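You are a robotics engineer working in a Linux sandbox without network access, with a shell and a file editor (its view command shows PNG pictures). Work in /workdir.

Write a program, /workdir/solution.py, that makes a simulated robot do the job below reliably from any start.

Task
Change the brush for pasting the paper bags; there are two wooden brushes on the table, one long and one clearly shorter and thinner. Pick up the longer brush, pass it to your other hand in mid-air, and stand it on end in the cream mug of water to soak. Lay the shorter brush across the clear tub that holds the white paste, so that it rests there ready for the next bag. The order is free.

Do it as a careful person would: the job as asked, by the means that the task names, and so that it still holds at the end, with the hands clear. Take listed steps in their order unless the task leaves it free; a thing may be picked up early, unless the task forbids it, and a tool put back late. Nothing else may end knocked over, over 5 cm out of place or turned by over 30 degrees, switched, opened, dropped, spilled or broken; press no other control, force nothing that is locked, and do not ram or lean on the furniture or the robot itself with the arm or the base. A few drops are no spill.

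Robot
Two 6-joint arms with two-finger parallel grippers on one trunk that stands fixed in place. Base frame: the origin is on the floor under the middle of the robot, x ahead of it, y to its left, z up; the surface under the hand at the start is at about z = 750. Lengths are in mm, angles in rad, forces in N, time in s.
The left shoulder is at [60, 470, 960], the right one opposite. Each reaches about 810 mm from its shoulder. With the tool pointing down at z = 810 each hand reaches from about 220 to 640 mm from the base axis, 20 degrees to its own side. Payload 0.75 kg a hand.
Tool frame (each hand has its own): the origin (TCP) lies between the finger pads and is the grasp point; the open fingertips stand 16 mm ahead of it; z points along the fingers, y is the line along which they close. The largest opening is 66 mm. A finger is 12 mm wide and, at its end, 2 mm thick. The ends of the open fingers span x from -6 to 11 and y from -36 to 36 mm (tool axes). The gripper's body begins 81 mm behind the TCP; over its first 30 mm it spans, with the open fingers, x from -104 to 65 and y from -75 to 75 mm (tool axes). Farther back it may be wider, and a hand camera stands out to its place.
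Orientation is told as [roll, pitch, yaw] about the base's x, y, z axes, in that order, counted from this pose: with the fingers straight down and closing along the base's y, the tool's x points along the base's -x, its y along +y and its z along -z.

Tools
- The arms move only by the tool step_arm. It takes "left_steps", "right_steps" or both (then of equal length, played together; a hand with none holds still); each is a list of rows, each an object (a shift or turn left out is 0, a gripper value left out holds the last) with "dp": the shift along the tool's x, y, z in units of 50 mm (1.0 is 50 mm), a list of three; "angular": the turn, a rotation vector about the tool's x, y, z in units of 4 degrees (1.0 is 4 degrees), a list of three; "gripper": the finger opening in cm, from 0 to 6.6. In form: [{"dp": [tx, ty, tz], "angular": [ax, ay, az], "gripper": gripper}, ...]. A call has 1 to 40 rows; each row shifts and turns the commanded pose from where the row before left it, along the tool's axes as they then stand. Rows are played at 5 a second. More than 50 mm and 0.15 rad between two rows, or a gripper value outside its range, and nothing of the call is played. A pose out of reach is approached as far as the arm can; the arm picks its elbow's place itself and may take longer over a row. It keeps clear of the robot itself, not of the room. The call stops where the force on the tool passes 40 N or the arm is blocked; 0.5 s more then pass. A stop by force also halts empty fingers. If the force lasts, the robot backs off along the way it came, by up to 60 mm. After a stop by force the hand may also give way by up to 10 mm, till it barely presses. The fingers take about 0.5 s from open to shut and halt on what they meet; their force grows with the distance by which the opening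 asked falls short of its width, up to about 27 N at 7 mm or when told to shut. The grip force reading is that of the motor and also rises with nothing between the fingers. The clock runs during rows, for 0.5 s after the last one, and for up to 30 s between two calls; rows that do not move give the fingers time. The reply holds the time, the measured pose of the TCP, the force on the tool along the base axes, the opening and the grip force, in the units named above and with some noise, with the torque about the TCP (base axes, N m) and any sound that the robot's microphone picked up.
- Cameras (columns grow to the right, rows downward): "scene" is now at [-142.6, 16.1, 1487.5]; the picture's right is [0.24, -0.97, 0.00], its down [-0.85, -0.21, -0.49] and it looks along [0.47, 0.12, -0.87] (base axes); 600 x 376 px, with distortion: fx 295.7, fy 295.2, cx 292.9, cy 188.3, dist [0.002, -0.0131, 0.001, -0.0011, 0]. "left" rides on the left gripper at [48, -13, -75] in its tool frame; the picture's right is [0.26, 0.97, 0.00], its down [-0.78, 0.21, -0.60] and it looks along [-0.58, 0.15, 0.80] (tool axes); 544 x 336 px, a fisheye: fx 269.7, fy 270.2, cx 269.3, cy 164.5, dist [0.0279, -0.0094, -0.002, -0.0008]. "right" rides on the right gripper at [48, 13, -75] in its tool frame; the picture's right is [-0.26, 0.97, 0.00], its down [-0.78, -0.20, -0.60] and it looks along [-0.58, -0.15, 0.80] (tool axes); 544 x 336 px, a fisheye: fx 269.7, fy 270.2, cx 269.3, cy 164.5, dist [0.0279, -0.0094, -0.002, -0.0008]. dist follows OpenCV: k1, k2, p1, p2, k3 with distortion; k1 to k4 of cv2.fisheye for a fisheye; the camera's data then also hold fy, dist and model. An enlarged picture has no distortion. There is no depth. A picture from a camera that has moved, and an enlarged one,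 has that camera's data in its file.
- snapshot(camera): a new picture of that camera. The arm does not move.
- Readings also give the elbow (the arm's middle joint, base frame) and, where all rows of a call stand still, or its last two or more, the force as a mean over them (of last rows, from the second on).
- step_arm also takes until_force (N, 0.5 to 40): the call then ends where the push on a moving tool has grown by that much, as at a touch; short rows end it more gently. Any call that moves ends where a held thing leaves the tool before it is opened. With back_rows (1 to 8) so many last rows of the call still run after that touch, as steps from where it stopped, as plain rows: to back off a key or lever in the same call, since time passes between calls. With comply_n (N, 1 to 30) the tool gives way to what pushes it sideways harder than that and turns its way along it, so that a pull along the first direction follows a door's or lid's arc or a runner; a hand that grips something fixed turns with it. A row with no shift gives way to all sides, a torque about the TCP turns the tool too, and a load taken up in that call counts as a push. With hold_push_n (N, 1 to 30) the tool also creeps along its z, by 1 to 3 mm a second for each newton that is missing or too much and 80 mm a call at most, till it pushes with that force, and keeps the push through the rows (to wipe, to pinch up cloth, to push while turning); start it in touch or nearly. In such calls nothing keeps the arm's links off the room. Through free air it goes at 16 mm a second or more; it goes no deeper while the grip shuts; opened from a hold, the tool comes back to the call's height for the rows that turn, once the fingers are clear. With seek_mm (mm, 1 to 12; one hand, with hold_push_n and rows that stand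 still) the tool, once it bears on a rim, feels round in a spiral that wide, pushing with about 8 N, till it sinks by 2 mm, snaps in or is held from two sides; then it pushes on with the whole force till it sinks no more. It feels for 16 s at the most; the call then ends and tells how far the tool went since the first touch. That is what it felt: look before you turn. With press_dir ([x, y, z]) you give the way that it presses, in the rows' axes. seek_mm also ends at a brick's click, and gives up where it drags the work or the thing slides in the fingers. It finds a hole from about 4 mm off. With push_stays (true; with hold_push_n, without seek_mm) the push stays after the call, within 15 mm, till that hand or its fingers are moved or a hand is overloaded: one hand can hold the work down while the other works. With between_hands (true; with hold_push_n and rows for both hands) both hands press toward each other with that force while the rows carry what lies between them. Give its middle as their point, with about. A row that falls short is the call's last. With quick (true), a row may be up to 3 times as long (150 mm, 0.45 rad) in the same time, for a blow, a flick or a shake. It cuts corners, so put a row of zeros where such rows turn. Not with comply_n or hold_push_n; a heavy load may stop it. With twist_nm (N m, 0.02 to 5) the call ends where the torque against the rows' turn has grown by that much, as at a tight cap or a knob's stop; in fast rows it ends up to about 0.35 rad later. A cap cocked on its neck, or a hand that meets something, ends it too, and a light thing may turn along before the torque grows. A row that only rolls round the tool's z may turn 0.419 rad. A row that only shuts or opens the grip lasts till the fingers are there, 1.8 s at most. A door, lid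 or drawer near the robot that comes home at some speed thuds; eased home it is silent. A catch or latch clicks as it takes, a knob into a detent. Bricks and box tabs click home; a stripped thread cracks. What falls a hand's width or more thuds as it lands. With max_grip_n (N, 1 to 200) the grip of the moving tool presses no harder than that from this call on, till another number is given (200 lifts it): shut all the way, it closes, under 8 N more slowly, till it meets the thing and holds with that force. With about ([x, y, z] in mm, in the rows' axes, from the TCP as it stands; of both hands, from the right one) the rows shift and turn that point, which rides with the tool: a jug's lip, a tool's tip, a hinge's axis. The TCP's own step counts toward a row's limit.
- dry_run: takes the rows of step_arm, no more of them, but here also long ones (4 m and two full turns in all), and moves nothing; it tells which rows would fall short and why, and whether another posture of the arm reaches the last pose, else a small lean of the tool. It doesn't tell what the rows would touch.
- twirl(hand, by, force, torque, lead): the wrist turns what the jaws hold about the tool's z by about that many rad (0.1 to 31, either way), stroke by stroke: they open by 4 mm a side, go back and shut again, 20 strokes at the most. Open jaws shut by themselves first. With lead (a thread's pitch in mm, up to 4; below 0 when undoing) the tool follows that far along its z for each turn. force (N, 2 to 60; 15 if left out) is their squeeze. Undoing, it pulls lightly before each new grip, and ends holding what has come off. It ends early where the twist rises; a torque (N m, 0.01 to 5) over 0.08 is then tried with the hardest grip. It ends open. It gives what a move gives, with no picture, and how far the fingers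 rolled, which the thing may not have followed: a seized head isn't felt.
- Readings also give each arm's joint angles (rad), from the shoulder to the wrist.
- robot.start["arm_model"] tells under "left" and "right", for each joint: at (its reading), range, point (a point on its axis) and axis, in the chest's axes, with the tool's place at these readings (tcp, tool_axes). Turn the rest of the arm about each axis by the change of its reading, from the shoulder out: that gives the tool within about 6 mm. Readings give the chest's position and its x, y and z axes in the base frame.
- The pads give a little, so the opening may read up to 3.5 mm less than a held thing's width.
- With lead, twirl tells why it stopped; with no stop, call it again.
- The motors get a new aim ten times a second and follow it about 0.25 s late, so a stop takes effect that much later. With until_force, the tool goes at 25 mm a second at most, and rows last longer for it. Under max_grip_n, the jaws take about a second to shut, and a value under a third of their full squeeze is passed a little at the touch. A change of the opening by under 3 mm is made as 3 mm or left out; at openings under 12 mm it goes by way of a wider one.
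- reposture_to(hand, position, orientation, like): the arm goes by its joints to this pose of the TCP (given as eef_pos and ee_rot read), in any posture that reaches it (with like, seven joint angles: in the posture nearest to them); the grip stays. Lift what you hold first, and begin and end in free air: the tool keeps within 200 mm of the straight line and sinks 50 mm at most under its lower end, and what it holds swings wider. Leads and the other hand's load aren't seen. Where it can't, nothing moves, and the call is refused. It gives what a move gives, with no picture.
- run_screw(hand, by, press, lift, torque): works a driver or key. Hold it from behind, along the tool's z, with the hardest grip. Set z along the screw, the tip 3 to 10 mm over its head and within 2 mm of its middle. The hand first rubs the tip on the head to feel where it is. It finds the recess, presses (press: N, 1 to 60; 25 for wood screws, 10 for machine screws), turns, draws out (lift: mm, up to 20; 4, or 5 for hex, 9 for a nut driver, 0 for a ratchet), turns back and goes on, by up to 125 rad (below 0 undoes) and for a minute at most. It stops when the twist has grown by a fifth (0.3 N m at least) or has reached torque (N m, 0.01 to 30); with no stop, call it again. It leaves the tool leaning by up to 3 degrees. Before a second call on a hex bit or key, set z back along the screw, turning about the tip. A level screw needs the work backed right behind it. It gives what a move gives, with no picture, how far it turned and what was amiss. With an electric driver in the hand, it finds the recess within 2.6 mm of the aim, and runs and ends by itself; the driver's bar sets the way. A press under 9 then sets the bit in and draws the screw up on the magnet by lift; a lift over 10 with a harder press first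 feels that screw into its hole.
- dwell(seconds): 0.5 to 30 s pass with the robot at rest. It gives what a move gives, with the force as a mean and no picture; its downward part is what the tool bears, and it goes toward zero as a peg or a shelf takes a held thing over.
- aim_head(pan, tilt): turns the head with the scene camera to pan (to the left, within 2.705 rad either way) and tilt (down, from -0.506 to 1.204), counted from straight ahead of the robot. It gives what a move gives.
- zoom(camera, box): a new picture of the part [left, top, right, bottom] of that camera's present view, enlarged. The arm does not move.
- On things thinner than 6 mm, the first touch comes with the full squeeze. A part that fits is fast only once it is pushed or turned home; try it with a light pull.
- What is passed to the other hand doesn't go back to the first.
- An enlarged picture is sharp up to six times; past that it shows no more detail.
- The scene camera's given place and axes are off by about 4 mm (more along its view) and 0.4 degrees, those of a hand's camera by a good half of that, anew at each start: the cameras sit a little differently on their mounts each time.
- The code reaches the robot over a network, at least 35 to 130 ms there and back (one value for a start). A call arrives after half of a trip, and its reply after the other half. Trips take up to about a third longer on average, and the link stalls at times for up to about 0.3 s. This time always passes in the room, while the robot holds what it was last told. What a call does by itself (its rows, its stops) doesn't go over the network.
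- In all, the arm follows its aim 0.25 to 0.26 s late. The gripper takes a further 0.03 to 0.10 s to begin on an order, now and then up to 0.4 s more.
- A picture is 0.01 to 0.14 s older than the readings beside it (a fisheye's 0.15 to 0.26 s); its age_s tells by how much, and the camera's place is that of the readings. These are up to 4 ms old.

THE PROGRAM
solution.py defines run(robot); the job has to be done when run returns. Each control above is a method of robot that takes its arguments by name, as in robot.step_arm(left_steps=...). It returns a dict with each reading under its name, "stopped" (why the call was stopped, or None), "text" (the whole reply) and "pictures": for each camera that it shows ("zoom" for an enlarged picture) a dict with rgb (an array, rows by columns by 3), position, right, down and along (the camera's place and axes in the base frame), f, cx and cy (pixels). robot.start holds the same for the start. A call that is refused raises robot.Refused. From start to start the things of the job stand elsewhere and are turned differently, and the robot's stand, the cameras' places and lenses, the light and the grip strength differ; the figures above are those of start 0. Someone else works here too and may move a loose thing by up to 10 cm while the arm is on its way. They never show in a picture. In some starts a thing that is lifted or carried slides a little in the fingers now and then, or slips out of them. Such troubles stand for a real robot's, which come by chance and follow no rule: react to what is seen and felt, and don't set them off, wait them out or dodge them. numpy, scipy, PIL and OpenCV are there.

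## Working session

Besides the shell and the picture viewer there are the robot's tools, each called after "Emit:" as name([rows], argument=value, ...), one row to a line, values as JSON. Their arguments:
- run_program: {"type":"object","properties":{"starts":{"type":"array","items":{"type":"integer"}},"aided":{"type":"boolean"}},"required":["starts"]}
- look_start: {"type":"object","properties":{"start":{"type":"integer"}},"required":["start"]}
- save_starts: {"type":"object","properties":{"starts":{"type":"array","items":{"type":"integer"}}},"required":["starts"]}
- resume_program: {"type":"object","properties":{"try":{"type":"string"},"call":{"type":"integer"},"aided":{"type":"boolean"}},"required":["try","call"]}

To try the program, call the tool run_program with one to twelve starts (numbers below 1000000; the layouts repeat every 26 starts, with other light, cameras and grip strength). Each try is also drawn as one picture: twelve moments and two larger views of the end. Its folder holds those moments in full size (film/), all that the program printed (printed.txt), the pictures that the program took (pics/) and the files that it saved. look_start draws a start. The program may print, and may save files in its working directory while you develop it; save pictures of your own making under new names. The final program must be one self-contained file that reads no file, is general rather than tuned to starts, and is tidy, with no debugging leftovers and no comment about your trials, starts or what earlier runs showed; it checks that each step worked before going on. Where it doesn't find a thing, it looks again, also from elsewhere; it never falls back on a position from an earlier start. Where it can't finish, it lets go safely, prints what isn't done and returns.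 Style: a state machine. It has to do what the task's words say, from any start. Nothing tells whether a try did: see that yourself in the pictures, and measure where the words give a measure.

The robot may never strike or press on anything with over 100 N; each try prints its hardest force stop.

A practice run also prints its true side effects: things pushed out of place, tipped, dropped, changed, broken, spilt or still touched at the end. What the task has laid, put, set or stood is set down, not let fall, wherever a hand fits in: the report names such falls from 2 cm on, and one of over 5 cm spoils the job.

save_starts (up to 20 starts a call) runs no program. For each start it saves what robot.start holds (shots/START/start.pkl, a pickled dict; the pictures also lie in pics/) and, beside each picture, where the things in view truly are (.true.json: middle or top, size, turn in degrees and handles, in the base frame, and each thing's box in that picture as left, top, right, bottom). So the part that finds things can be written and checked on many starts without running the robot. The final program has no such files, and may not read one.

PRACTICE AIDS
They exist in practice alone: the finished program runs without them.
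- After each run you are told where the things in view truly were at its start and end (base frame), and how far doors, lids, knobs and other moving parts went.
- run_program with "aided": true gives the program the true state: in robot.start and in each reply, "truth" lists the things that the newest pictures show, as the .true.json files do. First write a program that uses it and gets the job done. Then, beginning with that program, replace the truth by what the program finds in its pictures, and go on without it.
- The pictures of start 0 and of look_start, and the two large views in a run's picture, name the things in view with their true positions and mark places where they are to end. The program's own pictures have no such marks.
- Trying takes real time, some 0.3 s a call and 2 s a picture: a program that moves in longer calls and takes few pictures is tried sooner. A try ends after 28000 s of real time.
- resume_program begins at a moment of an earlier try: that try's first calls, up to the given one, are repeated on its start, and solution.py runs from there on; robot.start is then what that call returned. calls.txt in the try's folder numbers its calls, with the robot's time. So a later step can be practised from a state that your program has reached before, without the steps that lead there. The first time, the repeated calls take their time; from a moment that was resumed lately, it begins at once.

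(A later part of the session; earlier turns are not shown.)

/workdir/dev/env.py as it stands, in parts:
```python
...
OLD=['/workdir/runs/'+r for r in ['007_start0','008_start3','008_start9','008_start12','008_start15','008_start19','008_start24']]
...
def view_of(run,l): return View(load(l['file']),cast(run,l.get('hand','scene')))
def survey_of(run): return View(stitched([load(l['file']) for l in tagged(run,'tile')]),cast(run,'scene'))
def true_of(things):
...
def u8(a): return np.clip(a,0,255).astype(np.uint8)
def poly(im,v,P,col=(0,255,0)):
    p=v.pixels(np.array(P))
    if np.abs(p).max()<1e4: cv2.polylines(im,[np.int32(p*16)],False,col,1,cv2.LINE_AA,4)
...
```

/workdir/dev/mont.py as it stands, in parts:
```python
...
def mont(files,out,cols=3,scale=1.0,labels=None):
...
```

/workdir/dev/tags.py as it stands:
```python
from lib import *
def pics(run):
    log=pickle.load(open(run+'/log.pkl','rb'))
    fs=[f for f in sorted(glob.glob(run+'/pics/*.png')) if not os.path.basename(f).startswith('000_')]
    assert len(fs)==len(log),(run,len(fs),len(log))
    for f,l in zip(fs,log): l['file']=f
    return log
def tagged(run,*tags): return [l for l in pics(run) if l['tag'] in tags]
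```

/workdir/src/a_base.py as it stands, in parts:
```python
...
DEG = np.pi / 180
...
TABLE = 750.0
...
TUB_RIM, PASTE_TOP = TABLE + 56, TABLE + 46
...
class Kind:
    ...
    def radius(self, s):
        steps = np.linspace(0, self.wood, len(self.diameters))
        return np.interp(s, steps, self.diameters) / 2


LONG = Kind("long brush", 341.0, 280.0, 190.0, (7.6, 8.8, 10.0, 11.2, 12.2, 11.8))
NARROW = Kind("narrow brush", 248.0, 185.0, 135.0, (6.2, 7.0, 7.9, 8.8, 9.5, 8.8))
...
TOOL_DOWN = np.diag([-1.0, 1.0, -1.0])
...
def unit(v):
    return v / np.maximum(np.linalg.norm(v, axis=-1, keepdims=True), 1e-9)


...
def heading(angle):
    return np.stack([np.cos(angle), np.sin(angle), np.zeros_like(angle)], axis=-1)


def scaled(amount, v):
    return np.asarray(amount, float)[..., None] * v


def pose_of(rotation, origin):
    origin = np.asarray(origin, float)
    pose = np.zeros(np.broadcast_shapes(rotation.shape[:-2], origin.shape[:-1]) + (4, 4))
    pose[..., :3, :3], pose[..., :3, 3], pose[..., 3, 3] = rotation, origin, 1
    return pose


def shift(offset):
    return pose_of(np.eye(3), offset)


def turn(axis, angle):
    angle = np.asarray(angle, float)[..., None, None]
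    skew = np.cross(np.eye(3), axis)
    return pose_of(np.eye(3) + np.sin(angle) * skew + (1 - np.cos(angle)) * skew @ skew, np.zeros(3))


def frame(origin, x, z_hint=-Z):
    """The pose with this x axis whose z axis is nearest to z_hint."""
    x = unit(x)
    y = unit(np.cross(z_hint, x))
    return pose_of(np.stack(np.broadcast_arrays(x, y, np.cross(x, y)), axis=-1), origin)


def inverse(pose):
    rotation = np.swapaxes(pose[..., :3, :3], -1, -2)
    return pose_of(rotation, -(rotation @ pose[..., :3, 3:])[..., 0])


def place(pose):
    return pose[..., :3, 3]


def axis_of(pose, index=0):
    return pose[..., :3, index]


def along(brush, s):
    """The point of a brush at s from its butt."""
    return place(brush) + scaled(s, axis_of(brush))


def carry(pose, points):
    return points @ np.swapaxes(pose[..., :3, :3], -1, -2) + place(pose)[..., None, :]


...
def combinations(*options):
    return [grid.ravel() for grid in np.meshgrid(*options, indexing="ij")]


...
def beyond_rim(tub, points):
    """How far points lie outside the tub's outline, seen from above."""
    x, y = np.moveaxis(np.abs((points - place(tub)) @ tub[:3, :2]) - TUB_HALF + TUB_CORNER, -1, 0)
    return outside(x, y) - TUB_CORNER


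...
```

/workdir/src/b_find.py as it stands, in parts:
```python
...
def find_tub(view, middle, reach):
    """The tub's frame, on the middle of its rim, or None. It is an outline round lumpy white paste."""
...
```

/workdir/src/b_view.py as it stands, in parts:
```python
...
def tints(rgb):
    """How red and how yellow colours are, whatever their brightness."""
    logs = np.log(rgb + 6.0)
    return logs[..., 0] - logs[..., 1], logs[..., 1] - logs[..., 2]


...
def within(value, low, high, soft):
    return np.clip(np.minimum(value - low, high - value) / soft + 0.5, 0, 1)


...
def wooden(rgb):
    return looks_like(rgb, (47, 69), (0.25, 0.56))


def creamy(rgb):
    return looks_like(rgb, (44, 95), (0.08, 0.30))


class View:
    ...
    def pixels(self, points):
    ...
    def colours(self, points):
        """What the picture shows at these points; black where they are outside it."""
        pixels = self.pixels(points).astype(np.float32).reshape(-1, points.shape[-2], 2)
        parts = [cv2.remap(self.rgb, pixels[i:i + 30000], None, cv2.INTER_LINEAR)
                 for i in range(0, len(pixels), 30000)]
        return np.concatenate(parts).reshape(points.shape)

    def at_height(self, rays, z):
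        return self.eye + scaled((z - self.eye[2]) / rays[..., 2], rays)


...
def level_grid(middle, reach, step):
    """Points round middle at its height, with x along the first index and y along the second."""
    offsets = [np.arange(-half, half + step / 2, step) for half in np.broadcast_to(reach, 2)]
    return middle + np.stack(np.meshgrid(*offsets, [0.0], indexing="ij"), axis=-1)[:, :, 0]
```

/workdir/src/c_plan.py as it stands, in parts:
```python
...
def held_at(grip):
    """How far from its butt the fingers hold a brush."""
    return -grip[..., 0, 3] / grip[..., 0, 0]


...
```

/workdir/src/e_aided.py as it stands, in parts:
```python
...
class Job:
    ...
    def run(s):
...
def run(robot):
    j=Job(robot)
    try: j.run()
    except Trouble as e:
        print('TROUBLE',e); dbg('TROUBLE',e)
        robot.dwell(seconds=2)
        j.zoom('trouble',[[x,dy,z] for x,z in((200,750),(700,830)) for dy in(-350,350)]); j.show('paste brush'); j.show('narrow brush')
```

```bash
cd /workdir && cat >> src/b_find.py <<'E'


# ---------------------------------------------------------------- finding the brushes

@dataclass
class Trace:
    """A wooden handle in a picture, as rays from the camera."""
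    sides: np.ndarray  # along its two edges
    ends: np.ndarray
    whole: np.ndarray  # for each end: the wood stops there, it is not just hidden
    tufts: np.ndarray  # for each end: how clearly a ferrule goes on from it

    def flipped(self):
        return Trace(self.sides[::-1], self.ends[::-1], self.whole[::-1], self.tufts[::-1])


def facing(view, line):
    """The same line with its y axis across the line of sight."""
    return frame(place(line), axis_of(line), place(line) - view.eye)


def strip(view, line, s, t):
    return view.colours(along(line, s)[:, None] + scaled(t, axis_of(line, 1)))


def seek_handle(view, line, s, pivot, reach, swing):
    """The line of the clearest wooden stripe over the stretch s that passes within reach at the pivot."""
    line, half = facing(view, line), 130
    core = ndimage.uniform_filter1d(wooden(strip(view, line, s, np.arange(-half, half + 1.0))), 7, axis=1)
    stripe = core - np.maximum(np.roll(core, 13, 1), np.roll(core, -13, 1))
    offset, slope = combinations(np.arange(-reach, reach + 1.0), np.arange(-swing, swing + 1e-6, 0.01))
    columns = np.clip(np.round(offset[:, None] + slope[:, None] * (s - pivot)).astype(int) + half, 0, 2 * half)
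    best = np.argmax(stripe[np.arange(len(s)), columns].mean(-1) * (1 - 0.3 * (offset / reach) ** 2))
    return line @ shift([pivot, offset[best], 0]) @ turn(Z, np.arctan(slope[best])) @ shift(-pivot * X)


def runs(mask):
    return np.flatnonzero(np.diff(np.r_[0, mask.astype(int), 0])).reshape(-1, 2)


def trace_handle(view, line, first, last):
    """The handle that lies on a line between first and last, or None."""
    s, t = np.arange(first - 60, last + 60.0), np.arange(-16, 16.1, 0.25)
    middle = len(t) // 2
    rgb = ndimage.uniform_filter1d(strip(view, line, s, t), 3, axis=0)
    wood = wooden(rgb)
    present = (wood[:, middle - 8:middle + 9].mean(1) > 0.4) & (s >= first) & (s <= last)
    present = ndimage.binary_opening(present, np.ones(5))
    if present.sum() < 25:
        return None
    centre = rgb[:, middle - 4:middle + 5].mean(1)
    dark = (centre[:, 0] < 0.45 * np.median(centre[present, 0])) & (tints(centre)[0] < 0.25)
    joined = ndimage.binary_closing(present | dark, np.ones(14))
    start, stop = max(runs(joined), key=lambda run: present[run[0]:run[1]].sum())
    rows = start + np.flatnonzero(present[start:stop])
    if len(rows) < 25:
        return None

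    contrast = np.linalg.norm(ndimage.gaussian_filter1d(rgb, 1.5, axis=1, order=1), axis=-1)
    sides = []
    for row in rows[2:-2:3]:
        band = max(runs(ndimage.binary_closing(wood[row] > 0.4, np.ones(7))),
                   key=lambda run: min(run[1], middle + 12) - max(run[0], middle - 12), default=(0, 0))
        if 6 <= band[0] and band[1] <= len(t) - 6:
            edges = [edge - 6 + np.argmax(contrast[row, edge - 6:edge + 6]) for edge in band]
            sides.append(along(line, s[row]) + scaled(t[edges], axis_of(line, 1)))
    if len(sides) < 6:
        return None

    hidden = dark | (creamy(centre) > 0.5)
    flanks = [np.linalg.norm(centre - rgb[:, column], axis=-1) for column in (middle - 44, middle + 44)]
    tuft = np.clip(np.minimum(*flanks) / (0.3 * centre.mean(-1) + 10), 0, 1)
    beyond = np.array([rows[0] - np.arange(3, 50), rows[-1] + np.arange(3, 50)])
    return Trace(unit(np.swapaxes(sides, 0, 1) - view.eye), unit(along(line, s[rows[[0, -1]]]) - view.eye),
                 hidden[beyond[:, :14]].mean(1) < 0.5, tuft[beyond].mean(1))


def passing(eye, rays, brush):
    """Where rays pass a brush: how far along it, how far aside, how far away, and at what angle."""
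    direction, offset = axis_of(brush), place(brush) - eye
    cosine, normal = rays @ direction, np.cross(direction, rays)
    sine = np.linalg.norm(normal, axis=-1)
    s = (cosine * (rays @ offset) - offset @ direction) / sine ** 2
    return s, normal @ offset / sine, rays @ offset + s * cosine, np.arctan2(sine, cosine)


def fit_brush(view, trace, kind, guess, pivot, slack, swing):
    """The pose that explains a trace best, and its misfit.

    The guess is trusted within slack (mm along the guess's axes) at the pivot and within swing in direction.
    """
    def posed(change):
        return (guess @ shift(pivot * X + change[:3]) @ turn(Z, change[3]) @ turn(Y, change[4]) @ shift(-pivot * X))

    def errors(change):
        brush = posed(change)
        s, aside, distance, _ = passing(view.eye, trace.sides, brush)
        sides = ([[1], [-1]] * aside - kind.radius(s)) / distance * view.focal[0] - change[5]
        sides = sides / (1 + (sides / 2) ** 2) ** 0.25 * 4 / np.sqrt(sides.size)
        s, _, distance, angle = passing(view.eye, trace.ends, brush)
        ends = np.array([0, kind.wood])
        bulge = kind.radius(ends) / np.tan(angle)
        overshoot = s - ends - [-abs(bulge[0]), bulge[1]]
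        overshoot = np.where(trace.whole, overshoot, [min(overshoot[0], 0), max(overshoot[1], 0)])
        ends = overshoot / (1.5 + 1.5 * distance / view.focal[0] / np.sin(angle))
        return np.r_[sides.ravel(), ends / (1 + (ends / 3) ** 2) ** 0.25,
                     change[:3] / slack, change[3:5] / swing, change[5] / 0.5]

    result = least_squares(errors, np.zeros(6), x_scale=[5, 5, 5, 0.03, 0.03, 0.5], max_nfev=30)
    DBG['bias'] = result.x[5]  #DBG
    return posed(result.x), 2 * result.cost


def measure_brush(view, kind, guess, pivot, reach, slack, swing):
    """The pose of a brush that is expected near the guess, or None."""
    line = seek_handle(view, guess, np.arange(0, kind.wood, 3.0), pivot, reach, 0.35)
    trace = trace_handle(view, line, -70, kind.wood + 150)
    if trace is None:
        return None
    brush, misfit = fit_brush(view, trace, kind, guess, pivot, slack, swing)
    dbg(f"    measure n{trace.sides.shape[1]} whole{trace.whole.astype(int)} misfit {misfit:.1f} bias {DBG['bias']:.2f}", 'd', (along(brush, pivot) - along(guess, pivot)) @ guess[:3, :3], 'a', np.degrees(axis_of(brush) @ guess[:3, 1:3]))  #DBG
    DBG['trace'] = trace  #DBG
    return brush if misfit < 60 else None


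def find_handles(view, middle, reach):
    """Traces of the longest wooden stripes in a stretch of the table."""
    spots = level_grid(np.r_[middle[:2], TABLE + 30], reach, 1.5)
    points = spots[ndimage.binary_opening(wooden(view.colours(spots)) > 0.5, np.ones((3, 3)))]
    normals, traces = heading(np.arange(180) * DEG), []
    while len(points) > 60 and len(traces) < 5:
        offsets = np.round((points - middle) @ normals.T / 2).astype(int) + 500
        votes = ndimage.uniform_filter1d([np.bincount(row, minlength=1000) for row in offsets.T], 5, axis=1)
        index, offset = np.unravel_index(np.argmax(votes), votes.shape)
        near = np.abs(offsets[:, index] - offset) <= 5
        line = frame(np.median(points[near], axis=0), np.cross(Z, normals[index]))
        line = seek_handle(view, line, np.arange(-150, 150, 2.0), 0.0, 10, 0.1)
        traces.append(trace_handle(view, line, -320, 320))
        points = points[~near]
    return [trace for trace in traces if trace]


def resting_pose(view, trace, kind, tub):
    """How a brush must lie on the table or the tub to give this trace, butt first, and the misfit."""
    heights = np.arange(TABLE + 5, TABLE + 130, 4.0)
    butt, end = [view.at_height(ray, z) for ray, z in zip(trace.ends, combinations(heights, heights))]
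    direction, missing = unit(end - butt), kind.wood - np.linalg.norm(end - butt, axis=-1)
    share = 0.5 + (int(trace.whole[1]) - int(trace.whole[0])) / 2
    brush = frame(butt - scaled(share * missing, direction), direction)
    s = np.linspace(0, kind.length, 60)
    points = carry(brush, scaled(s, X))
    beyond = beyond_rim(tub, points)
    room = points[..., 2] - 5 - np.select([beyond > 3, beyond > -9], [TABLE, TUB_RIM], PASTE_TOP - 10)
    misfit = ((room[:, s < kind.balance].min(1) / 4) ** 2 + (room[:, s > kind.balance].min(1) / 4) ** 2
              + (np.where(trace.whole.all(), missing, np.minimum(missing, 0)) / (0.025 * kind.wood)) ** 2
              + 3 * np.minimum(np.abs(direction[:, 2]) / 0.1, 1))
    return brush[np.argmin(misfit)], misfit.min()


def find_brushes(view, middle, reach, tub, kinds):
    """The lying brushes of these kinds that a picture shows."""
    options = []
    for number, found in enumerate(find_handles(view, middle, reach)):
        for kind in kinds:
            for trace in (found, found.flipped()):
                brush, misfit = resting_pose(view, trace, kind, tub)
                misfit += fit_brush(view, trace, kind, brush, kind.wood / 2, 10.0, 3 * DEG)[1]
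                misfit += 8 * (1 + trace.tufts[0] - trace.tufts[1]) + 6 * np.sum(~trace.whole)
                dbg(f"    handle {number} {kind.name} n{trace.sides.shape[1]} whole{trace.whole.astype(int)} tufts{trace.tufts} misfit {misfit:.1f} bias {DBG['bias']:.2f}", dbg_brush(brush, kind))  #DBG
                options.append((misfit, number, kind, brush))
    brushes, used = {}, set()
    for misfit, number, kind, brush in sorted(options, key=lambda option: option[0]):
        if misfit < 45 and kind not in brushes and number not in used:
            brushes[kind] = brush
            used.add(number)
    return brushes
E
cat >> dev/env.py <<'E'
DBG={}
def dbg(*a): print(*a)
def dbg_brush(b, kind):
    u = axis_of(b)
    return f"mid{along(b, kind.length/2)} yaw{np.degrees(np.arctan2(u[1],u[0])):.1f} el{np.degrees(np.arcsin(u[2])):.1f}"
E
cat > dev/t4.py <<'E'
from env import *
for r in OLD:
    T=true_of(tagged(r,'scene')[0]['truth']); v=survey_of(r); m=np.array([480.,0,0])
    print(r[-8:],'TRUE',dbg_brush(T['long'],LONG),dbg_brush(T['narrow'],NARROW) if 'narrow' in T else None)
    tub=find_tub(v,place(T['tub']),30)
    t=time.time(); B=find_brushes(v,m,(300,520),tub,(LONG,NARROW)); print(f'{time.time()-t:.1f}s',[(k.name,dbg_brush(b,k)) for k,b in B.items()])
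E
cd dev && python3 t4.py | cut -c1-170
```

```text
7_start0 TRUE mid[414.  63. 811.] yaw64.0 el0.0 mid[264. -57. 755.] yaw-118.0 el0.0
    tub score 0.82 paste 0.60 441
    handle 0 long brush n97 whole[1 1] tufts[0.4 0.8] misfit 186.0 bias -4.27 mid[392.    9.2 811. ] yaw-116.3 el0.0
    handle 0 long brush n97 whole[1 1] tufts[0.8 0.4] misfit 192.1 bias -4.24 mid[419.   63.9 811. ] yaw63.7 el0.0
    handle 0 narrow brush n97 whole[1 1] tufts[0.4 0.8] misfit 512.4 bias -4.32 mid[387.6   0.9 811.4] yaw-106.5 el-14.1
    handle 0 narrow brush n97 whole[1 1] tufts[0.8 0.4] misfit 581.8 bias -4.25 mid[410.3  62.1 821.2] yaw69.0 el7.7
    handle 1 long brush n58 whole[1 1] tufts[0.2 1. ] misfit 433.5 bias -4.21 mid[267.9 -49.2 757.7] yaw-118.6 el1.3
    handle 1 long brush n58 whole[1 1] tufts[1.  0.2] misfit 470.1 bias -4.35 mid[294.1   4.3 761.7] yaw62.7 el1.3
    handle 1 narrow brush n58 whole[1 1] tufts[0.2 1. ] misfit 126.9 bias -4.04 mid[268.8 -50.6 755. ] yaw-118.0 el0.0
    handle 1 narrow brush n58 whole[1 1] tufts[1.  0.2] misfit 138.9 bias -4.26 mid[298.4   5.  755. ] yaw62.0 el0.0
1.0s []
8_start3 TRUE mid[264. 338. 811.] yaw109.0 el0.0 mid[239. 183. 755.] yaw138.0 el0.0
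    tub score 0.85 paste 0.64 441
    handle 0 long brush n97 whole[1 1] tufts[0.6 1. ] misfit 187.3 bias -4.24 mid[264.9 341.8 811. ] yaw109.7 el0.0
    handle 0 long brush n97 whole[1 1] tufts[1.  0.6] misfit 198.2 bias -4.28 mid[288.6 275.9 810.9] yaw-55.7 el-19.3
    handle 0 narrow brush n97 whole[1 1] tufts[0.6 1. ] misfit 606.7 bias -4.23 mid[257.8 335.6 823.3] yaw112.7 el4.2
    handle 0 narrow brush n97 whole[1 1] tufts[1.  0.6] misfit 634.0 bias -4.32 mid[292.6 281.6 803.1] yaw-62.4 el-10.9
    handle 1 long brush n50 whole[1 0] tufts[0.1 0.1] misfit 149.3 bias -4.18 mid[205.5 220.1 755. ] yaw137.4 el0.0
    handle 1 long brush n50 whole[0 1] tufts[0.1 0.1] misfit 180.4 bias -4.31 mid[250.4 178.8 755. ] yaw-42.6 el0.0
    handle 1 narrow brush n50 whole[1 0] tufts[0.1 0.1] misfit 132.4 bias -4.03 mid[239.7 188.6 755. ] yaw137.4 el0.0
    handle 1 narrow brush n50 whole[0 1] tufts[0.1 0.1] misfit 138.4 bias -4.25 mid[286.  145.9 755. ] yaw-42.6 el0.0
1.0s []
8_start9 TRUE mid[ 408. -178.  811.] yaw19.0 el0.0 mid[ 257. -181.  755.] yaw50.0 el0.0
    tub score 0.84 paste 0.63 441
    handle 0 long brush n98 whole[1 1] tufts[0.3 0.1] misfit 191.3 bias -4.27 mid[ 351.7 -199.3  811. ] yaw-161.0 el0.0
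    handle 0 long brush n98 whole[1 1] tufts[0.1 0.3] misfit 186.3 bias -4.24 mid[ 409.4 -179.4  811. ] yaw19.0 el0.0
    handle 0 narrow brush n98 whole[1 1] tufts[0.3 0.1] misfit 362.7 bias -4.32 mid[ 334.5 -203.9  813.5] yaw-147.1 el-25.5
    handle 0 narrow brush n98 whole[1 1] tufts[0.1 0.3] misfit 506.2 bias -4.27 mid[ 399.8 -176.9  821.9] yaw25.6 el12.7
    handle 1 long brush n39 whole[1 0] tufts[1.  0.1] misfit 159.6 bias -4.33 mid[ 186.9 -270.1  755. ] yaw-129.0 el0.0
    handle 1 long brush n39 whole[0 1] tufts[0.1 1. ] misfit 185.0 bias -4.28 mid[ 225.3 -222.7  755. ] yaw51.0 el0.0
    handle 1 narrow brush n39 whole[1 0] tufts[1.  0.1] misfit 141.6 bias -4.24 mid[ 216.2 -234.   755. ] yaw-129.0 el0.0
    handle 1 narrow brush n39 whole[0 1] tufts[0.1 1. ] misfit 144.0 bias -4.27 mid[ 255.8 -185.   755. ] yaw51.0 el0.0
0.6s []
_start12 TRUE mid[414.  63. 811.] yaw64.0 el0.0 mid[221. -20. 755.] yaw-92.0 el0.0
    tub score 0.84 paste 0.60 441
    handle 0 long brush n98 whole[1 1] tufts[0.4 0.1] misfit 192.1 bias -4.27 mid[391.5   6.9 810.1] yaw-115.2 el-1.6
    handle 0 long brush n98 whole[1 1] tufts[0.1 0.4] misfit 186.0 bias -4.23 mid[418.3  62.6 811. ] yaw63.7 el0.0
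    handle 0 narrow brush n98 whole[1 1] tufts[0.4 0.1] misfit 526.7 bias -4.32 mid[387.3  -1.1 810.4] yaw-105.2 el-15.8
    handle 0 narrow brush n98 whole[1 1] tufts[0.1 0.4] misfit 584.3 bias -4.23 mid[409.7  60.8 821.2] yaw69.0 el7.7
    handle 1 long brush n58 whole[1 1] tufts[0.4 1. ] misfit 437.1 bias -4.25 mid[221.7 -13.4 755. ] yaw-92.0 el0.0
    handle 1 long brush n58 whole[1 1] tufts[1.  0.4] misfit 447.5 bias -4.33 mid[223.8  47.6 755. ] yaw88.0 el0.0
    handle 1 narrow brush n58 whole[1 1] tufts[0.4 1. ] misfit 131.0 bias -4.11 mid[221.6 -14.4 755. ] yaw-92.0 el0.0
    handle 1 narrow brush n58 whole[1 1] tufts[1.  0.4] misfit 139.9 bias -4.26 mid[223.8  48.6 755. ] yaw88.0 el0.0
0.7s []
_start15 TRUE mid[464.  13. 811.] yaw64.0 el0.0 mid[ 374. -139.  755.] yaw-86.0 el0.0
    tub score 0.79 paste 0.61 441
    handle 0 long brush n96 whole[1 1] tufts[0.6 0.2] misfit 182.6 bias -4.31 mid[432.8 -38.7 811. ] yaw-116.0 el0.0
    handle 0 long brush n96 whole[1 1] tufts[0.2 0.6] misfit 175.1 bias -4.24 mid[459.5  16.1 811. ] yaw64.0 el0.0
    handle 0 narrow brush n96 whole[1 1] tufts[0.6 0.2] misfit 498.9 bias -4.29 mid[425.3 -46.4 815.3] yaw-104.9 el-14.1
    handle 0 narrow brush n96 whole[1 1] tufts[0.2 0.6] misfit 552.3 bias -4.20 mid[449.   15.2 822.8] yaw69.3 el6.9
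    handle 1 long brush n58 whole[1 1] tufts[1.  0.1] misfit 429.2 bias -4.33 mid[364.8 -69.  755. ] yaw94.7 el0.0
    handle 1 long brush n58 whole[1 1] tufts[0.1 1. ] misfit 417.9 bias -4.24 mid[ 368.9 -129.8  756.3] yaw-84.5 el-1.3
    handle 1 narrow brush n58 whole[1 1] tufts[1.  0.1] misfit 127.8 bias -4.17 mid[364.8 -68.  755. ] yaw94.7 el0.0
    handle 1 narrow brush n58 whole[1 1] tufts[0.1 1. ] misfit 115.2 bias -4.01 mid[ 369.9 -130.8  755. ] yaw-85.3 el0.0
0.6s []
_start19 TRUE mid[364. 163. 811.] yaw64.0 el0.0 mid[216. -20. 755.] yaw-78.0 el0.0
    tub score 0.85 paste 0.64 441
    handle 0 long brush n97 whole[1 1] tufts[0.3 0.1] misfit 192.0 bias -4.23 mid[339.8 104.7 811. ] yaw-116.0 el0.0
    handle 0 long brush n97 whole[1 1] tufts[0.1 0.3] misfit 187.5 bias -4.24 mid[366.6 159.5 811. ] yaw64.0 el0.0
    handle 0 narrow brush n97 whole[1 1] tufts[0.3 0.1] misfit 428.6 bias -4.32 mid[332.   92.9 814.5] yaw-104.7 el-19.5
    handle 0 narrow brush n97 whole[1 1] tufts[0.1 0.3] misfit 536.8 bias -4.27 mid[357.9 156.  822.3] yaw69.5 el9.7
    handle 1 long brush n22 whole[0 0] tufts[0.6 0.4] misfit 182.5 bias -4.28 mid[221.4 -15.4 755. ] yaw97.7 el0.0
    handle 1 long brush n22 whole[0 0] tufts[0.4 0.6] misfit 179.1 bias -4.22 mid[229.7 -75.8 755. ] yaw-82.3 el0.0
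    handle 1 narrow brush n22 whole[0 0] tufts[0.6 0.4] misfit 150.7 bias -4.15 mid[221.3 -14.4 755. ] yaw97.7 el0.0
    handle 1 narrow brush n22 whole[0 0] tufts[0.4 0.6] misfit 148.1 bias -4.01 mid[229.8 -76.8 755. ] yaw-82.3 el0.0
1.0s []
_start24 TRUE mid[614. 163. 811.] yaw64.0 el0.0 mid[463. -25. 755.] yaw58.0 el0.0
    tub score 0.72 paste 0.60 441
    handle 0 long brush n95 whole[1 1] tufts[0.9 0.1] misfit 162.4 bias -4.29 mid[576.7 111.6 811. ] yaw-115.2 el0.0
    handle 0 long brush n95 whole[1 1] tufts[0.1 0.9] misfit 150.4 bias -4.23 mid[602.7 166.8 811. ] yaw64.8 el0.0
    handle 0 narrow brush n95 whole[1 1] tufts[0.9 0.1] misfit 339.6 bias -4.17 mid[569.6 100.  812.6] yaw-97.6 el-19.2
    handle 0 narrow brush n95 whole[1 1] tufts[0.1 0.9] misfit 426.8 bias -4.05 mid[594.4 164.6 818.5] yaw73.6 el10.0
    handle 1 long brush n58 whole[1 1] tufts[1.  0.6] misfit 390.1 bias -4.25 mid[414.3 -70.6 765.6] yaw-125.4 el4.9
    handle 1 long brush n58 whole[1 1] tufts[0.6 1. ] misfit 324.2 bias -4.27 mid[430.2 -21.1 784.1] yaw42.7 el-20.9
    handle 1 narrow brush n58 whole[1 1] tufts[1.  0.6] misfit 113.7 bias -4.06 mid[420.9 -73.9 755. ] yaw-122.0 el0.0
    handle 1 narrow brush n58 whole[1 1] tufts[0.6 1. ] misfit 108.3 bias -3.96 mid[454.3 -20.5 755. ] yaw58.0 el0.0
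0.7s []
```

```bash
cd /workdir && python3 - <<'E'
s=open('src/b_find.py').read()
s=s.replace("[[1], [-1]] * aside","[[-1], [1]] * aside")
s=s.replace('''    centre = rgb[:, middle - 4:middle + 5].mean(1)
    dark = (centre[:, 0] < 0.45 * np.median(centre[present, 0])) & (tints(centre)[0] < 0.25)
''','''    lanes = ndimage.uniform_filter1d(rgb, 9, axis=1)[:, [middle - 44, middle, middle + 44]]
    dark = covers((lanes[..., 0] < 0.45 * np.median(lanes[present, 1, 0])) & (tints(lanes)[0] < 0.25))
''')
s=s.replace('''    hidden = dark | (creamy(centre) > 0.5)
    flanks = [np.linalg.norm(centre - rgb[:, column], axis=-1) for column in (middle - 44, middle + 44)]
    tuft = np.clip(np.minimum(*flanks) / (0.3 * centre.mean(-1) + 10), 0, 1)
''','''    hidden = dark | covers(creamy(lanes) > 0.5)
    stands_out = np.linalg.norm(np.diff(np.log(lanes + 10), axis=1), axis=-1).min(1)
    tuft = np.clip(stands_out / 0.3, 0, 1) * within(tints(lanes[:, 1])[0], -1, 0.25, 0.1)
''')
s=s.replace('''def trace_handle(''','''def covers(lanes):
    """Where something in front lies over the middle one of three lanes and on beside it."""
    return lanes[:, 1] & (lanes[:, 0] | lanes[:, 2])


def trace_handle(''')
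open('src/b_find.py','w').write(s)
E
cd dev && python3 t4.py | cut -c1-130 | awk '/TRUE|s \[/ || ($0 ~ /misfit/ && $(NF>0?1:1) && match($0,/misfit [0-9.]+/) && substr($0,RSTART+7,RLENGTH-7)+0<60)'
```

```text
7_start0 TRUE mid[414.  63. 811.] yaw64.0 el0.0 mid[264. -57. 755.] yaw-118.0 el0.0
    handle 0 long brush n97 whole[1 1] tufts[0.4 0.6] misfit 20.0 bias -0.06 mid[392.    9.2 811. ] yaw-116.3 el0.0
    handle 0 long brush n97 whole[1 1] tufts[0.6 0.4] misfit 14.6 bias -0.10 mid[419.   63.9 811. ] yaw63.7 el0.0
    handle 1 narrow brush n58 whole[1 1] tufts[0. 1.] misfit 1.8 bias -0.17 mid[268.8 -50.6 755. ] yaw-118.0 el0.0
    handle 1 narrow brush n58 whole[1 1] tufts[1. 0.] misfit 27.6 bias -0.16 mid[298.4   5.  755. ] yaw62.0 el0.0
0.4s [('narrow brush', 'mid[268.8 -50.6 755. ] yaw-118.0 el0.0'), ('long brush', 'mid[419.   63.9 811. ] yaw63.7 el0.0')]
8_start3 TRUE mid[264. 338. 811.] yaw109.0 el0.0 mid[239. 183. 755.] yaw138.0 el0.0
    handle 0 long brush n97 whole[1 1] tufts[0. 1.] misfit 4.6 bias -0.10 mid[264.9 341.8 811. ] yaw109.7 el0.0
    handle 0 long brush n97 whole[1 1] tufts[1. 0.] misfit 31.5 bias -0.08 mid[288.6 275.9 810.9] yaw-55.7 el-19.3
    handle 1 long brush n50 whole[1 0] tufts[0.  0.1] misfit 14.7 bias -0.48 mid[205.5 220.1 755. ] yaw137.4 el0.0
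    handle 1 long brush n50 whole[0 1] tufts[0.1 0. ] misfit 27.6 bias -1.16 mid[250.4 178.8 755. ] yaw-42.6 el0.0
    handle 1 narrow brush n50 whole[1 0] tufts[0.  0.1] misfit 13.5 bias -0.07 mid[239.7 188.6 755. ] yaw137.4 el0.0
    handle 1 narrow brush n50 whole[0 1] tufts[0.1 0. ] misfit 22.4 bias -0.24 mid[286.  145.9 755. ] yaw-42.6 el0.0
0.3s [('long brush', 'mid[264.9 341.8 811. ] yaw109.7 el0.0'), ('narrow brush', 'mid[239.7 188.6 755. ] yaw137.4 el0.0')]
8_start9 TRUE mid[ 408. -178.  811.] yaw19.0 el0.0 mid[ 257. -181.  755.] yaw50.0 el0.0
    handle 0 long brush n98 whole[1 1] tufts[0.3 0. ] misfit 25.5 bias -0.06 mid[ 351.7 -199.3  811. ] yaw-161.0 el0.0
    handle 0 long brush n98 whole[1 1] tufts[0.  0.3] misfit 9.8 bias -0.02 mid[ 409.4 -179.4  811. ] yaw19.0 el0.0
    handle 1 long brush n39 whole[1 0] tufts[1.  0.1] misfit 26.9 bias -0.21 mid[ 186.9 -270.1  755. ] yaw-129.0 el0.0
    handle 1 long brush n39 whole[0 1] tufts[0.1 1. ] misfit 14.9 bias -1.13 mid[ 225.3 -222.7  755. ] yaw51.0 el0.0
    handle 1 narrow brush n39 whole[1 0] tufts[1.  0.1] misfit 27.3 bias 0.19 mid[ 216.2 -234.   755. ] yaw-129.0 el0.0
    handle 1 narrow brush n39 whole[0 1] tufts[0.1 1. ] misfit 8.0 bias -0.19 mid[ 255.8 -185.   755. ] yaw51.0 el0.0
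0.3s [('narrow brush', 'mid[ 255.8 -185.   755. ] yaw51.0 el0.0'), ('long brush', 'mid[ 409.4 -179.4  811. ] yaw19.0 el0.0')]
_start12 TRUE mid[414.  63. 811.] yaw64.0 el0.0 mid[221. -20. 755.] yaw-92.0 el0.0
    handle 0 long brush n98 whole[1 1] tufts[0.4 0. ] misfit 26.7 bias -0.08 mid[391.5   6.9 810.1] yaw-115.2 el-1.6
    handle 0 long brush n98 whole[1 1] tufts[0.  0.4] misfit 8.8 bias -0.11 mid[418.3  62.6 811. ] yaw63.7 el0.0
    handle 1 narrow brush n58 whole[1 1] tufts[0.4 1. ] misfit 4.7 bias -0.27 mid[221.6 -14.4 755. ] yaw-92.0 el0.0
    handle 1 narrow brush n58 whole[1 1] tufts[1.  0.4] misfit 22.0 bias -0.25 mid[223.8  48.6 755. ] yaw88.0 el0.0
0.3s [('narrow brush', 'mid[221.6 -14.4 755. ] yaw-92.0 el0.0'), ('long brush', 'mid[418.3  62.6 811. ] yaw63.7 el0.0')]
_start15 TRUE mid[464.  13. 811.] yaw64.0 el0.0 mid[ 374. -139.  755.] yaw-86.0 el0.0
    handle 0 long brush n96 whole[1 1] tufts[0.7 0. ] misfit 28.7 bias -0.11 mid[432.8 -38.7 811. ] yaw-116.0 el0.0
    handle 0 long brush n96 whole[1 1] tufts[0.  0.7] misfit 7.8 bias -0.11 mid[459.5  16.1 811. ] yaw64.0 el0.0
    handle 1 narrow brush n58 whole[1 1] tufts[1. 0.] misfit 25.6 bias -0.11 mid[364.8 -68.  755. ] yaw94.7 el0.0
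    handle 1 narrow brush n58 whole[1 1] tufts[0. 1.] misfit 1.7 bias -0.11 mid[ 369.9 -130.8  755. ] yaw-85.3 el0.0
0.5s [('narrow brush', 'mid[ 369.9 -130.8  755. ] yaw-85.3 el0.0'), ('long brush', 'mid[459.5  16.1 811. ] yaw64.0 el0.0')]
_start19 TRUE mid[364. 163. 811.] yaw64.0 el0.0 mid[216. -20. 755.] yaw-78.0 el0.0
    handle 0 long brush n97 whole[1 1] tufts[0.3 0. ] misfit 25.0 bias -0.11 mid[339.8 104.7 811. ] yaw-116.0 el0.0
    handle 0 long brush n97 whole[1 1] tufts[0.  0.3] misfit 10.0 bias -0.10 mid[366.6 159.5 811. ] yaw64.0 el0.0
    handle 1 long brush n22 whole[0 1] tufts[0.8 0.4] misfit 34.0 bias -1.24 mid[ 235.6 -119.3  755. ] yaw97.7 el0.0
    handle 1 long brush n22 whole[1 0] tufts[0.4 0.8] misfit 17.9 bias -0.14 mid[ 243.8 -179.7  755. ] yaw-82.3 el0.0
    handle 1 narrow brush n22 whole[0 1] tufts[0.8 0.4] misfit 26.2 bias -0.38 mid[229.  -71.2 755. ] yaw97.7 el0.0
    handle 1 narrow brush n22 whole[1 0] tufts[0.4 0.8] misfit 18.0 bias 0.28 mid[ 237.5 -133.6  755. ] yaw-82.3 el0.0
0.5s [('long brush', 'mid[366.6 159.5 811. ] yaw64.0 el0.0'), ('narrow brush', 'mid[ 237.5 -133.6  755. ] yaw-82.3 el0.0')]
_start24 TRUE mid[614. 163. 811.] yaw64.0 el0.0 mid[463. -25. 755.] yaw58.0 el0.0
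    handle 0 long brush n95 whole[1 1] tufts[0.9 0. ] misfit 29.4 bias 0.02 mid[576.7 111.6 811. ] yaw-115.2 el0.0
    handle 0 long brush n95 whole[1 1] tufts[0.  0.9] misfit 5.3 bias -0.01 mid[602.7 166.8 811. ] yaw64.8 el0.0
    handle 1 narrow brush n58 whole[1 1] tufts[1.  0.1] misfit 22.2 bias -0.19 mid[420.9 -73.9 755. ] yaw-122.0 el0.0
    handle 1 narrow brush n58 whole[1 1] tufts[0.1 1. ] misfit 2.6 bias -0.19 mid[454.3 -20.5 755. ] yaw58.0 el0.0
0.6s [('narrow brush', 'mid[454.3 -20.5 755. ] yaw58.0 el0.0'), ('long brush', 'mid[602.7 166.8 811. ] yaw64.8 el0.0')]
```

```bash
cd /workdir && cat > dev/t5.py <<'E'
from env import *
ims=[]
for r in [OLD[5],OLD[1],OLD[2],OLD[3]]:
    v=survey_of(r); m=np.array([480.,0,0])
    tr=find_handles(v,m,(300,520))[1]
    a,b=v.at_height(tr.ends,780); line=facing(v,frame(a,b-a))
    c=strip(v,line,np.arange(-80,280,.25),np.arange(-20,20,.25)).transpose(1,0,2)
    im=u8(c*1.4).copy(); 
    for s in(0,np.linalg.norm(b-a)): im[:30,int((s+80)*4)]=(0,255,0)
    ims.append(im); print(tr.whole,tr.tufts, c[80,np.arange(200,700,24)].astype(int).tolist())
mont(ims,'/workdir/dev/v.png',1,1)
E
cd dev && python3 t5.py | head -1
```

```text
[False  True] [0.8 0.4] [[53, 46, 44], [63, 59, 58], [51, 47, 45], [59, 53, 52], [57, 49, 46], [101, 86, 68], [135, 112, 82], [139, 116, 86], [144, 121, 91], [152, 129, 97], [158, 134, 102], [163, 139, 107], [154, 131, 98], [154, 131, 99], [147, 124, 91], [146, 122, 91], [152, 129, 101], [149, 129, 107], [96, 81, 70], [63, 52, 51], [56, 50, 51]]
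```

View /workdir/dev/v.png

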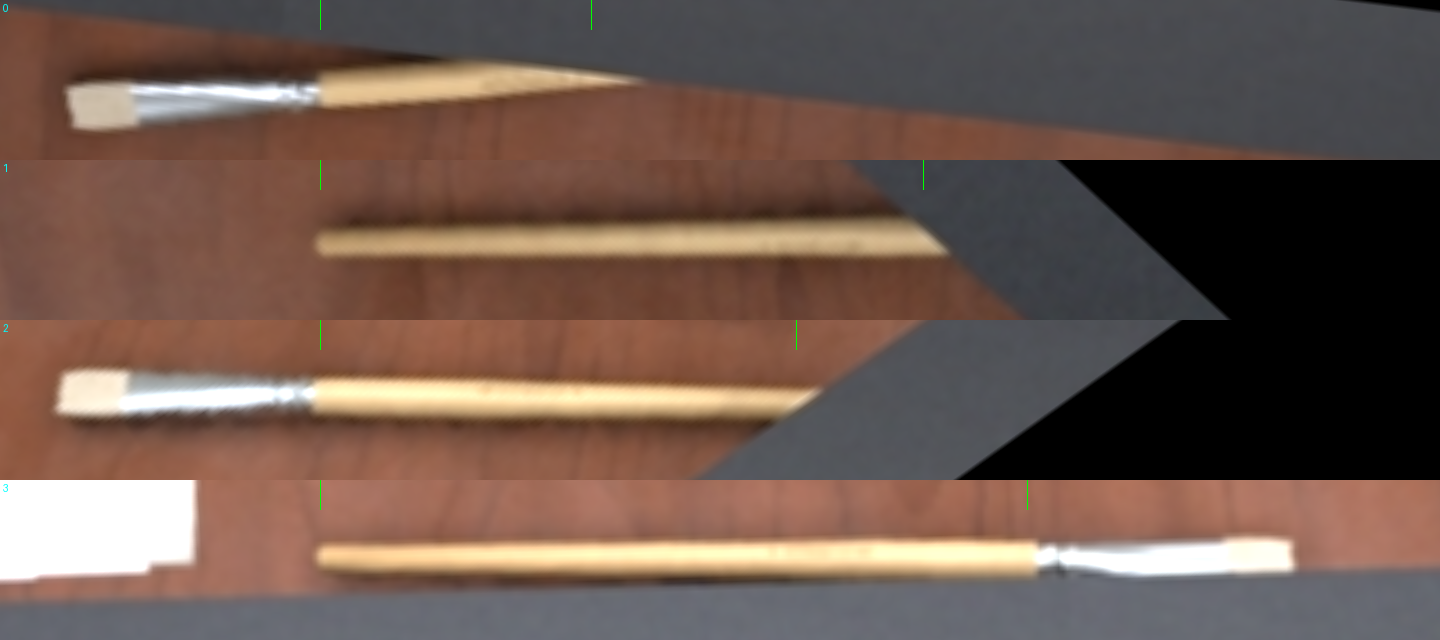

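```bash
cd /workdir && python3 - <<'E'
s=open('src/b_find.py').read()
s=s.replace("* 4 / np.sqrt(sides.size)","* 6 / np.sqrt(sides.size)")
s=s.replace("+ 3 * np.minimum(np.abs(direction[:, 2]) / 0.1, 1))","+ (np.maximum(missing - 70, 0) / 6) ** 2 + 3 * np.minimum(np.abs(direction[:, 2]) / 0.1, 1))")
s=s.replace("hidden[beyond[:, :14]].mean(1) < 0.5","hidden[beyond[:, :20]].mean(1) < 0.4")
open('src/b_find.py','w').write(s)
E
cat >> dev/env.py <<'E'
def tcp_of(l,h=None):
    h=h or l['hand']; r=l['reading']
    return pose_of(Rotation.from_euler('xyz',r[h+'_ee_rot']).as_matrix()@TOOL_DOWN,r[h+'_eef_pos'])
def show_fit(v,kind,b,tr):
    im=u8(v.rgb).copy()
    if tr is not None:
        for p in v.pixels(v.eye+tr.sides.reshape(-1,3)*100): cv2.circle(im,np.int32(p*16).tolist(),10,(0,0,255),-1,cv2.LINE_AA,4)
        for p,w in zip(v.pixels(v.eye+tr.ends*100),tr.whole): cv2.circle(im,np.int32(p).tolist(),5,(0,255,0) if w else (255,0,0),1)
    if b is not None: poly(im,v,along(b,np.linspace(0,kind.length,30)))
    return im
E
cat > dev/t6.py <<'E'
from env import *
ims=[];lb=[]
def dbg(*a): print(*a,end=' ')
import env; env.dbg=dbg
for r in OLD:
    for l in pics(r):
        if 'hand' not in l or l['hand']=='scene' or 'prior' not in l: continue
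        kind=NARROW if 'narrow' in l['tag'] else LONG
        v=view_of(r,l); g=l['prior']; tcp=tcp_of(l); g=frame(place(g),axis_of(g),axis_of(tcp,2))
        piv=held_at(inverse(tcp)@g); DBG['trace']=None
        print(r[-7:],l['tag'].ljust(13),end='')
        b=measure_brush(v,kind,g,piv,40,15.,6*DEG)
        if b is not None:
            k=inverse(tcp)@b; s=held_at(k); print('tool',along(k,s)[1:],'s',round(s),end='')
        print()
        ims.append(show_fit(v,kind,b,DBG['trace']));lb.append(r[-7:]+l['tag'])
mont(ims[:30],'/workdir/dev/v.png',5,0.7,lb)
E
cd dev && python3 t6.py | sed 's/  */ /g'
```

```text
_start0 long_hover measure n93 whole[0 1] misfit 8.3 bias 0.23 d [ -4.7 3.9 -13.8] a [0.4 3.9] tool [-4.2 51.5] s 55
_start0 long_near measure n96 whole[0 1] misfit 16.2 bias 0.08 d [ -2.4 2.6 -12.4] a [0.2 3.5] tool [-1.9 14.2] s 53
_start0 long_at measure n86 whole[0 0] misfit 26.7 bias -0.05 d [ 1.8 0.9 -7.5] a [0.6 1.4] tool [-3.2 -8.6] s 50
_start0 long_lifted measure n80 whole[0 0] misfit 63.8 bias -1.37 d [ 0.6 1.4 -11.8] a [-2.4 7.7] 
_start0 take_hover measure n68 whole[0 1] misfit 15.6 bias -0.27 d [ 2.9 -0.9 7.5] a [0.8 0.7] tool [ 2.2 75.5] s 114
_start0 take_near measure n68 whole[0 1] misfit 21.6 bias -0.41 d [ 9.4 -2.2 -6.3] a [1.6 6.3] tool [ 6.6 16.8] s 109
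_start0 take_at measure n67 whole[0 1] misfit 33.6 bias -0.52 d [12.5 -1.8 -5.2] a [1.7 6.2] tool [ 5.5 -10.9] s 106
_start0 narrow_hover measure n33 whole[0 1] misfit 4.0 bias 0.00 d [-4. -4.3 3.5] a [0.2 0.2] tool [ 4.3 79.7] s 131
_start0 narrow_near measure n34 whole[0 1] misfit 11.1 bias 0.01 d [-4.6 -1.8 3.6] a [ 0.5 -0.1] tool [ 2.8 40.2] s 130
_start0 narrow_at measure n35 whole[0 1] misfit 43.1 bias -0.06 d [ 2.2 -0.6 4.9] a [-0.2 4. ] tool [ 1.8 11.4] s 121
_start0 narrow_lifted measure n37 whole[0 1] misfit 47.6 bias 0.02 d [-0.4 -0.6 -1.2] a [-0.4 2. ] tool [0.6 9.8] s 125
_start3 long_hover measure n96 whole[0 1] misfit 10.6 bias 0.17 d [-6.9 5.8 -8.4] a [3.7 2.8] tool [-6.4 57.2] s 47
_start3 long_near measure n98 whole[0 1] misfit 17.9 bias 0.12 d [-6.9 3.7 -8.8] a [3.8 2.7] tool [-4.5 20.6] s 46
_start3 long_at measure n92 whole[0 0] misfit 29.4 bias 0.00 d [-6.9 2.1 -5.5] a [3.9 2. ] tool [-2.2 -5.8] s 47
_start3 long_lifted measure n78 whole[0 1] misfit 61.1 bias 0.25 d [-9.8 3.6 -8.4] a [-0.5 6.4] 
_start3 take_hover measure n89 whole[0 1] misfit 16.9 bias 0.49 d [ -7.6 10.6 -17.3] a [-2.1 -2.4] tool [-9. 48.8] s 116
_start3 take_near measure n101 whole[0 1] misfit 21.4 bias 0.35 d [ -7. 10.4 -17.2] a [-1.8 -3. ] tool [-7.9 8.4] s 117
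_start3 take_at measure n80 whole[0 0] misfit 25.0 bias 0.08 d [ -6.3 10. -16.3] a [-1.8 -3.7] tool [ -7.7 -17.8] s 116
_start9 long_hover measure n92 whole[0 1] misfit 28.9 bias -0.19 d [ 0.3 -3.3 -3.3] a [-3.4 1.1] tool [ 5.8 62.2] s 50
_start9 long_near measure n90 whole[0 1] misfit 50.2 bias -0.15 d [-2. -2.4 -4.7] a [-3.6 1.9] tool [ 3. 22.2] s 51
_start9 long_at measure n74 whole[0 0] misfit 43.3 bias -0.08 d [-3.4 -1.5 -8.5] a [-3.7 3.7] tool [ 1.1 -9.2] s 52
start12 long_hover measure n101 whole[0 1] misfit 8.4 bias 0.09 d [ -2.5 4.5 -11.1] a [4.3 1.4] tool [-4.1 53.9] s 51
start12 long_near measure n105 whole[0 1] misfit 12.3 bias -0.11 d [ 0.5 4.3 -10.9] a [4.2 1.7] tool [-5.3 14.4] s 50
start12 long_at measure n94 whole[0 0] misfit 22.9 bias 0.03 d [-2.9 3. -4.8] a [4.4 0.6] tool [-5.3 -6.9] s 55
start12 long_lifted measure n86 whole[0 0] misfit 21.5 bias 0.10 d [-3.4 1.8 -7.1] a [-0.3 0.3] tool [-1.7 -7.1] s 53
start12 take_hover measure n66 whole[0 1] misfit 16.1 bias -0.41 d [ 6.7 -9.4 4.1] a [4.4 3.4] tool [ 8.8 70.8] s 112
start12 take_near measure n64 whole[0 1] misfit 24.2 bias -0.54 d [12.9 -8. -3.7] a [4.6 7.4] tool [11.4 18.3] s 107
start12 take_at measure n61 whole[0 1] misfit 27.7 bias -0.85 d [15.9 -7.4 -2.3] a [4.8 7.8] tool [ 8.6 -7.6] s 106
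start12 narrow_hover measure n31 whole[0 1] misfit 6.5 bias 0.20 d [-5.8 -4.1 1.8] a [ 5.1 -2.8] tool [ 4.6 78. ] s 142
start12 narrow_near measure n32 whole[0 1] misfit 8.8 bias 0.23 d [-7. -2.4 0.3] a [ 5.3 -2.2] tool [ 1.8 38. ] s 142
start12 narrow_at measure n32 whole[0 1] misfit 13.8 bias 0.24 d [-7.4 -1.2 0.2] a [ 5.6 -2.9] tool [-1.2 10.8] s 143
start12 narrow_lifted measure n30 whole[0 1] misfit 50.4 bias 0.32 d [-5.6 1.3 -0.9] a [ 0.6 -3.1] tool [-1.3 9.8] s 141
start15 long_hover measure n92 whole[0 0] misfit 18.5 bias 0.04 d [ -3.9 2.3 -17.3] a [1.5 5.2] tool [-2.6 45.5] s 58
start15 long_near measure n72 whole[0 0] misfit 16.6 bias -0.02 d [ -4. 2. -15.6] a [1.5 3.7] tool [-3.1 12.9] s 57
start15 long_at measure n53 whole[0 0] misfit 15.0 bias -0.11 d [ -1.8 1.4 -12.1] a [1.5 2.7] tool [ -0.2 -13.7] s 54
start15 long_lifted measure n52 whole[0 0] misfit 45.4 bias -0.29 d [-4.8 -0.6 -6. ] a [-3.2 15. ] tool [ 1. -4.5] s 56
start15 take_hover measure n53 whole[0 1] misfit 12.3 bias -0.30 d [-5.9 3.9 2.3] a [ 3.9 12.5] tool [-4.5 70.5] s 127
start15 take_near measure n51 whole[0 1] misfit 8.9 bias -0.35 d [-1.4 3.3 5.2] a [ 3.7 11.4] tool [-0.3 31.1] s 123
start15 take_at measure n48 whole[0 1] misfit 14.6 bias -0.42 d [1.4 3.3 6.8] a [ 3.6 10.3] tool [1.4 4.7] s 118
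start15 narrow_hover measure n33 whole[0 1] misfit 8.2 bias 0.19 d [ 3.4 -2.3 2.8] a [-1.8 -7.8] tool [ 0.2 79.4] s 133
start15 narrow_near measure n34 whole[0 1] misfit 8.5 bias 0.30 d [-1.4 -1.8 0.8] a [-2.3 -9.9] tool [ 2.5 37.9] s 137
start15 narrow_at measure n36 whole[0 1] misfit 12.1 bias 0.31 d [-3.5 -1.6 0.2] a [-2.8 -9.2] tool [ 1. 10.2] s 138
start15 narrow_lifted measure n35 whole[0 1] misfit 38.9 bias 0.34 d [-4.2 -0.1 -0.5] a [-1. -8.6] tool [0.1 9.8] s 139
start19 long_hover measure n102 whole[1 1] misfit 11.2 bias 0.16 d [ 3.6 0.9 -15.2] a [4.5 2.4] tool [-0.5 47.3] s 35
start19 long_near measure n106 whole[1 1] misfit 13.2 bias -0.04 d [ 3.3 2.1 -15.9] a [4.3 2.8] tool [-1.1 12.4] s 37
start19 long_at measure n89 whole[1 0] misfit 32.2 bias -0.02 d [ 3. 1.6 -9.5] a [4.6 1.6] tool [-2.2 -9.5] s 37
start19 long_lifted measure n78 whole[0 0] misfit 28.6 bias -0.37 d [-0.4 0.7 -9.4] a [-2.1 6.4] tool [-0.7 -9.4] s 40
start19 take_hover measure n55 whole[0 1] misfit 17.7 bias -0.30 d [-10.1 20.1 11.5] a [ 4.7 10.2] tool [-22.2 79.7] s 121
start19 take_near measure n51 whole[0 1] misfit 26.0 bias -0.29 d [-4.7 17.2 11.4] a [ 4.6 10.6] tool [-12. 35.8] s 115
start19 take_at measure n46 whole[0 1] misfit 29.0 bias -0.41 d [-0.3 15. 10.9] a [ 5. 10.9] tool [-11.4 6.9] s 111
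start24 long_hover measure n95 whole[0 1] misfit 19.6 bias -0.06 d [ -2.9 3.2 -19.5] a [-1. 5.1] tool [-0.8 45.9] s 49
start24 long_near measure n91 whole[0 1] misfit 26.1 bias 0.05 d [ -4. 2. -14.5] a [-0.8 4.7] tool [-4.8 15.2] s 54
start24 long_at measure n61 whole[0 1] misfit 73.7 bias 1.22 d [-31.7 0.5 -0.4] a [-1.9 7.1] 
start24 long_lifted measure n72 whole[0 1] misfit 83.5 bias 0.60 d [-11. 0.7 -4.1] a [-1.2 5.8] 
start24 take_hover measure n69 whole[0 1] misfit 22.0 bias -0.12 d [-0.8 0.4 6.1] a [-2.2 -0.1] tool [ 0.4 72.2] s 120
start24 take_near measure n70 whole[0 1] misfit 27.4 bias 0.17 d [-6.1 -0.6 5.9] a [-2.5 -1.8] tool [ 2. 30.1] s 126
start24 take_at measure n74 whole[0 1] misfit 37.3 bias 0.17 d [-3.2 -2. 0.2] a [-2. 0.6] tool [ 1.6 -2.1] s 122
start24 narrow_hover measure n56 whole[0 1] misfit 17.4 bias -0.18 d [ 42.5 -25.2 -21. ] a [-4. -6.8] tool [21.8 58.7] s 96
start24 narrow_near measure n56 whole[0 1] misfit 64.6 bias -0.43 d [ 51.4 -32.3 -22.2] a [-5.6 -9.7] 
start24 narrow_at measure n39 whole[0 0] misfit 154.5 bias -1.55 d [ 58.3 -35.9 -11.7] a [-9.7 2.6] 
start24 narrow_lifted measure n13 whole[0 0] misfit 34.2 bias -1.28 d [ 29.8 -43.4 38.5] a [ -4.6 -12.8] tool [39.9 61. ] s 91
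```

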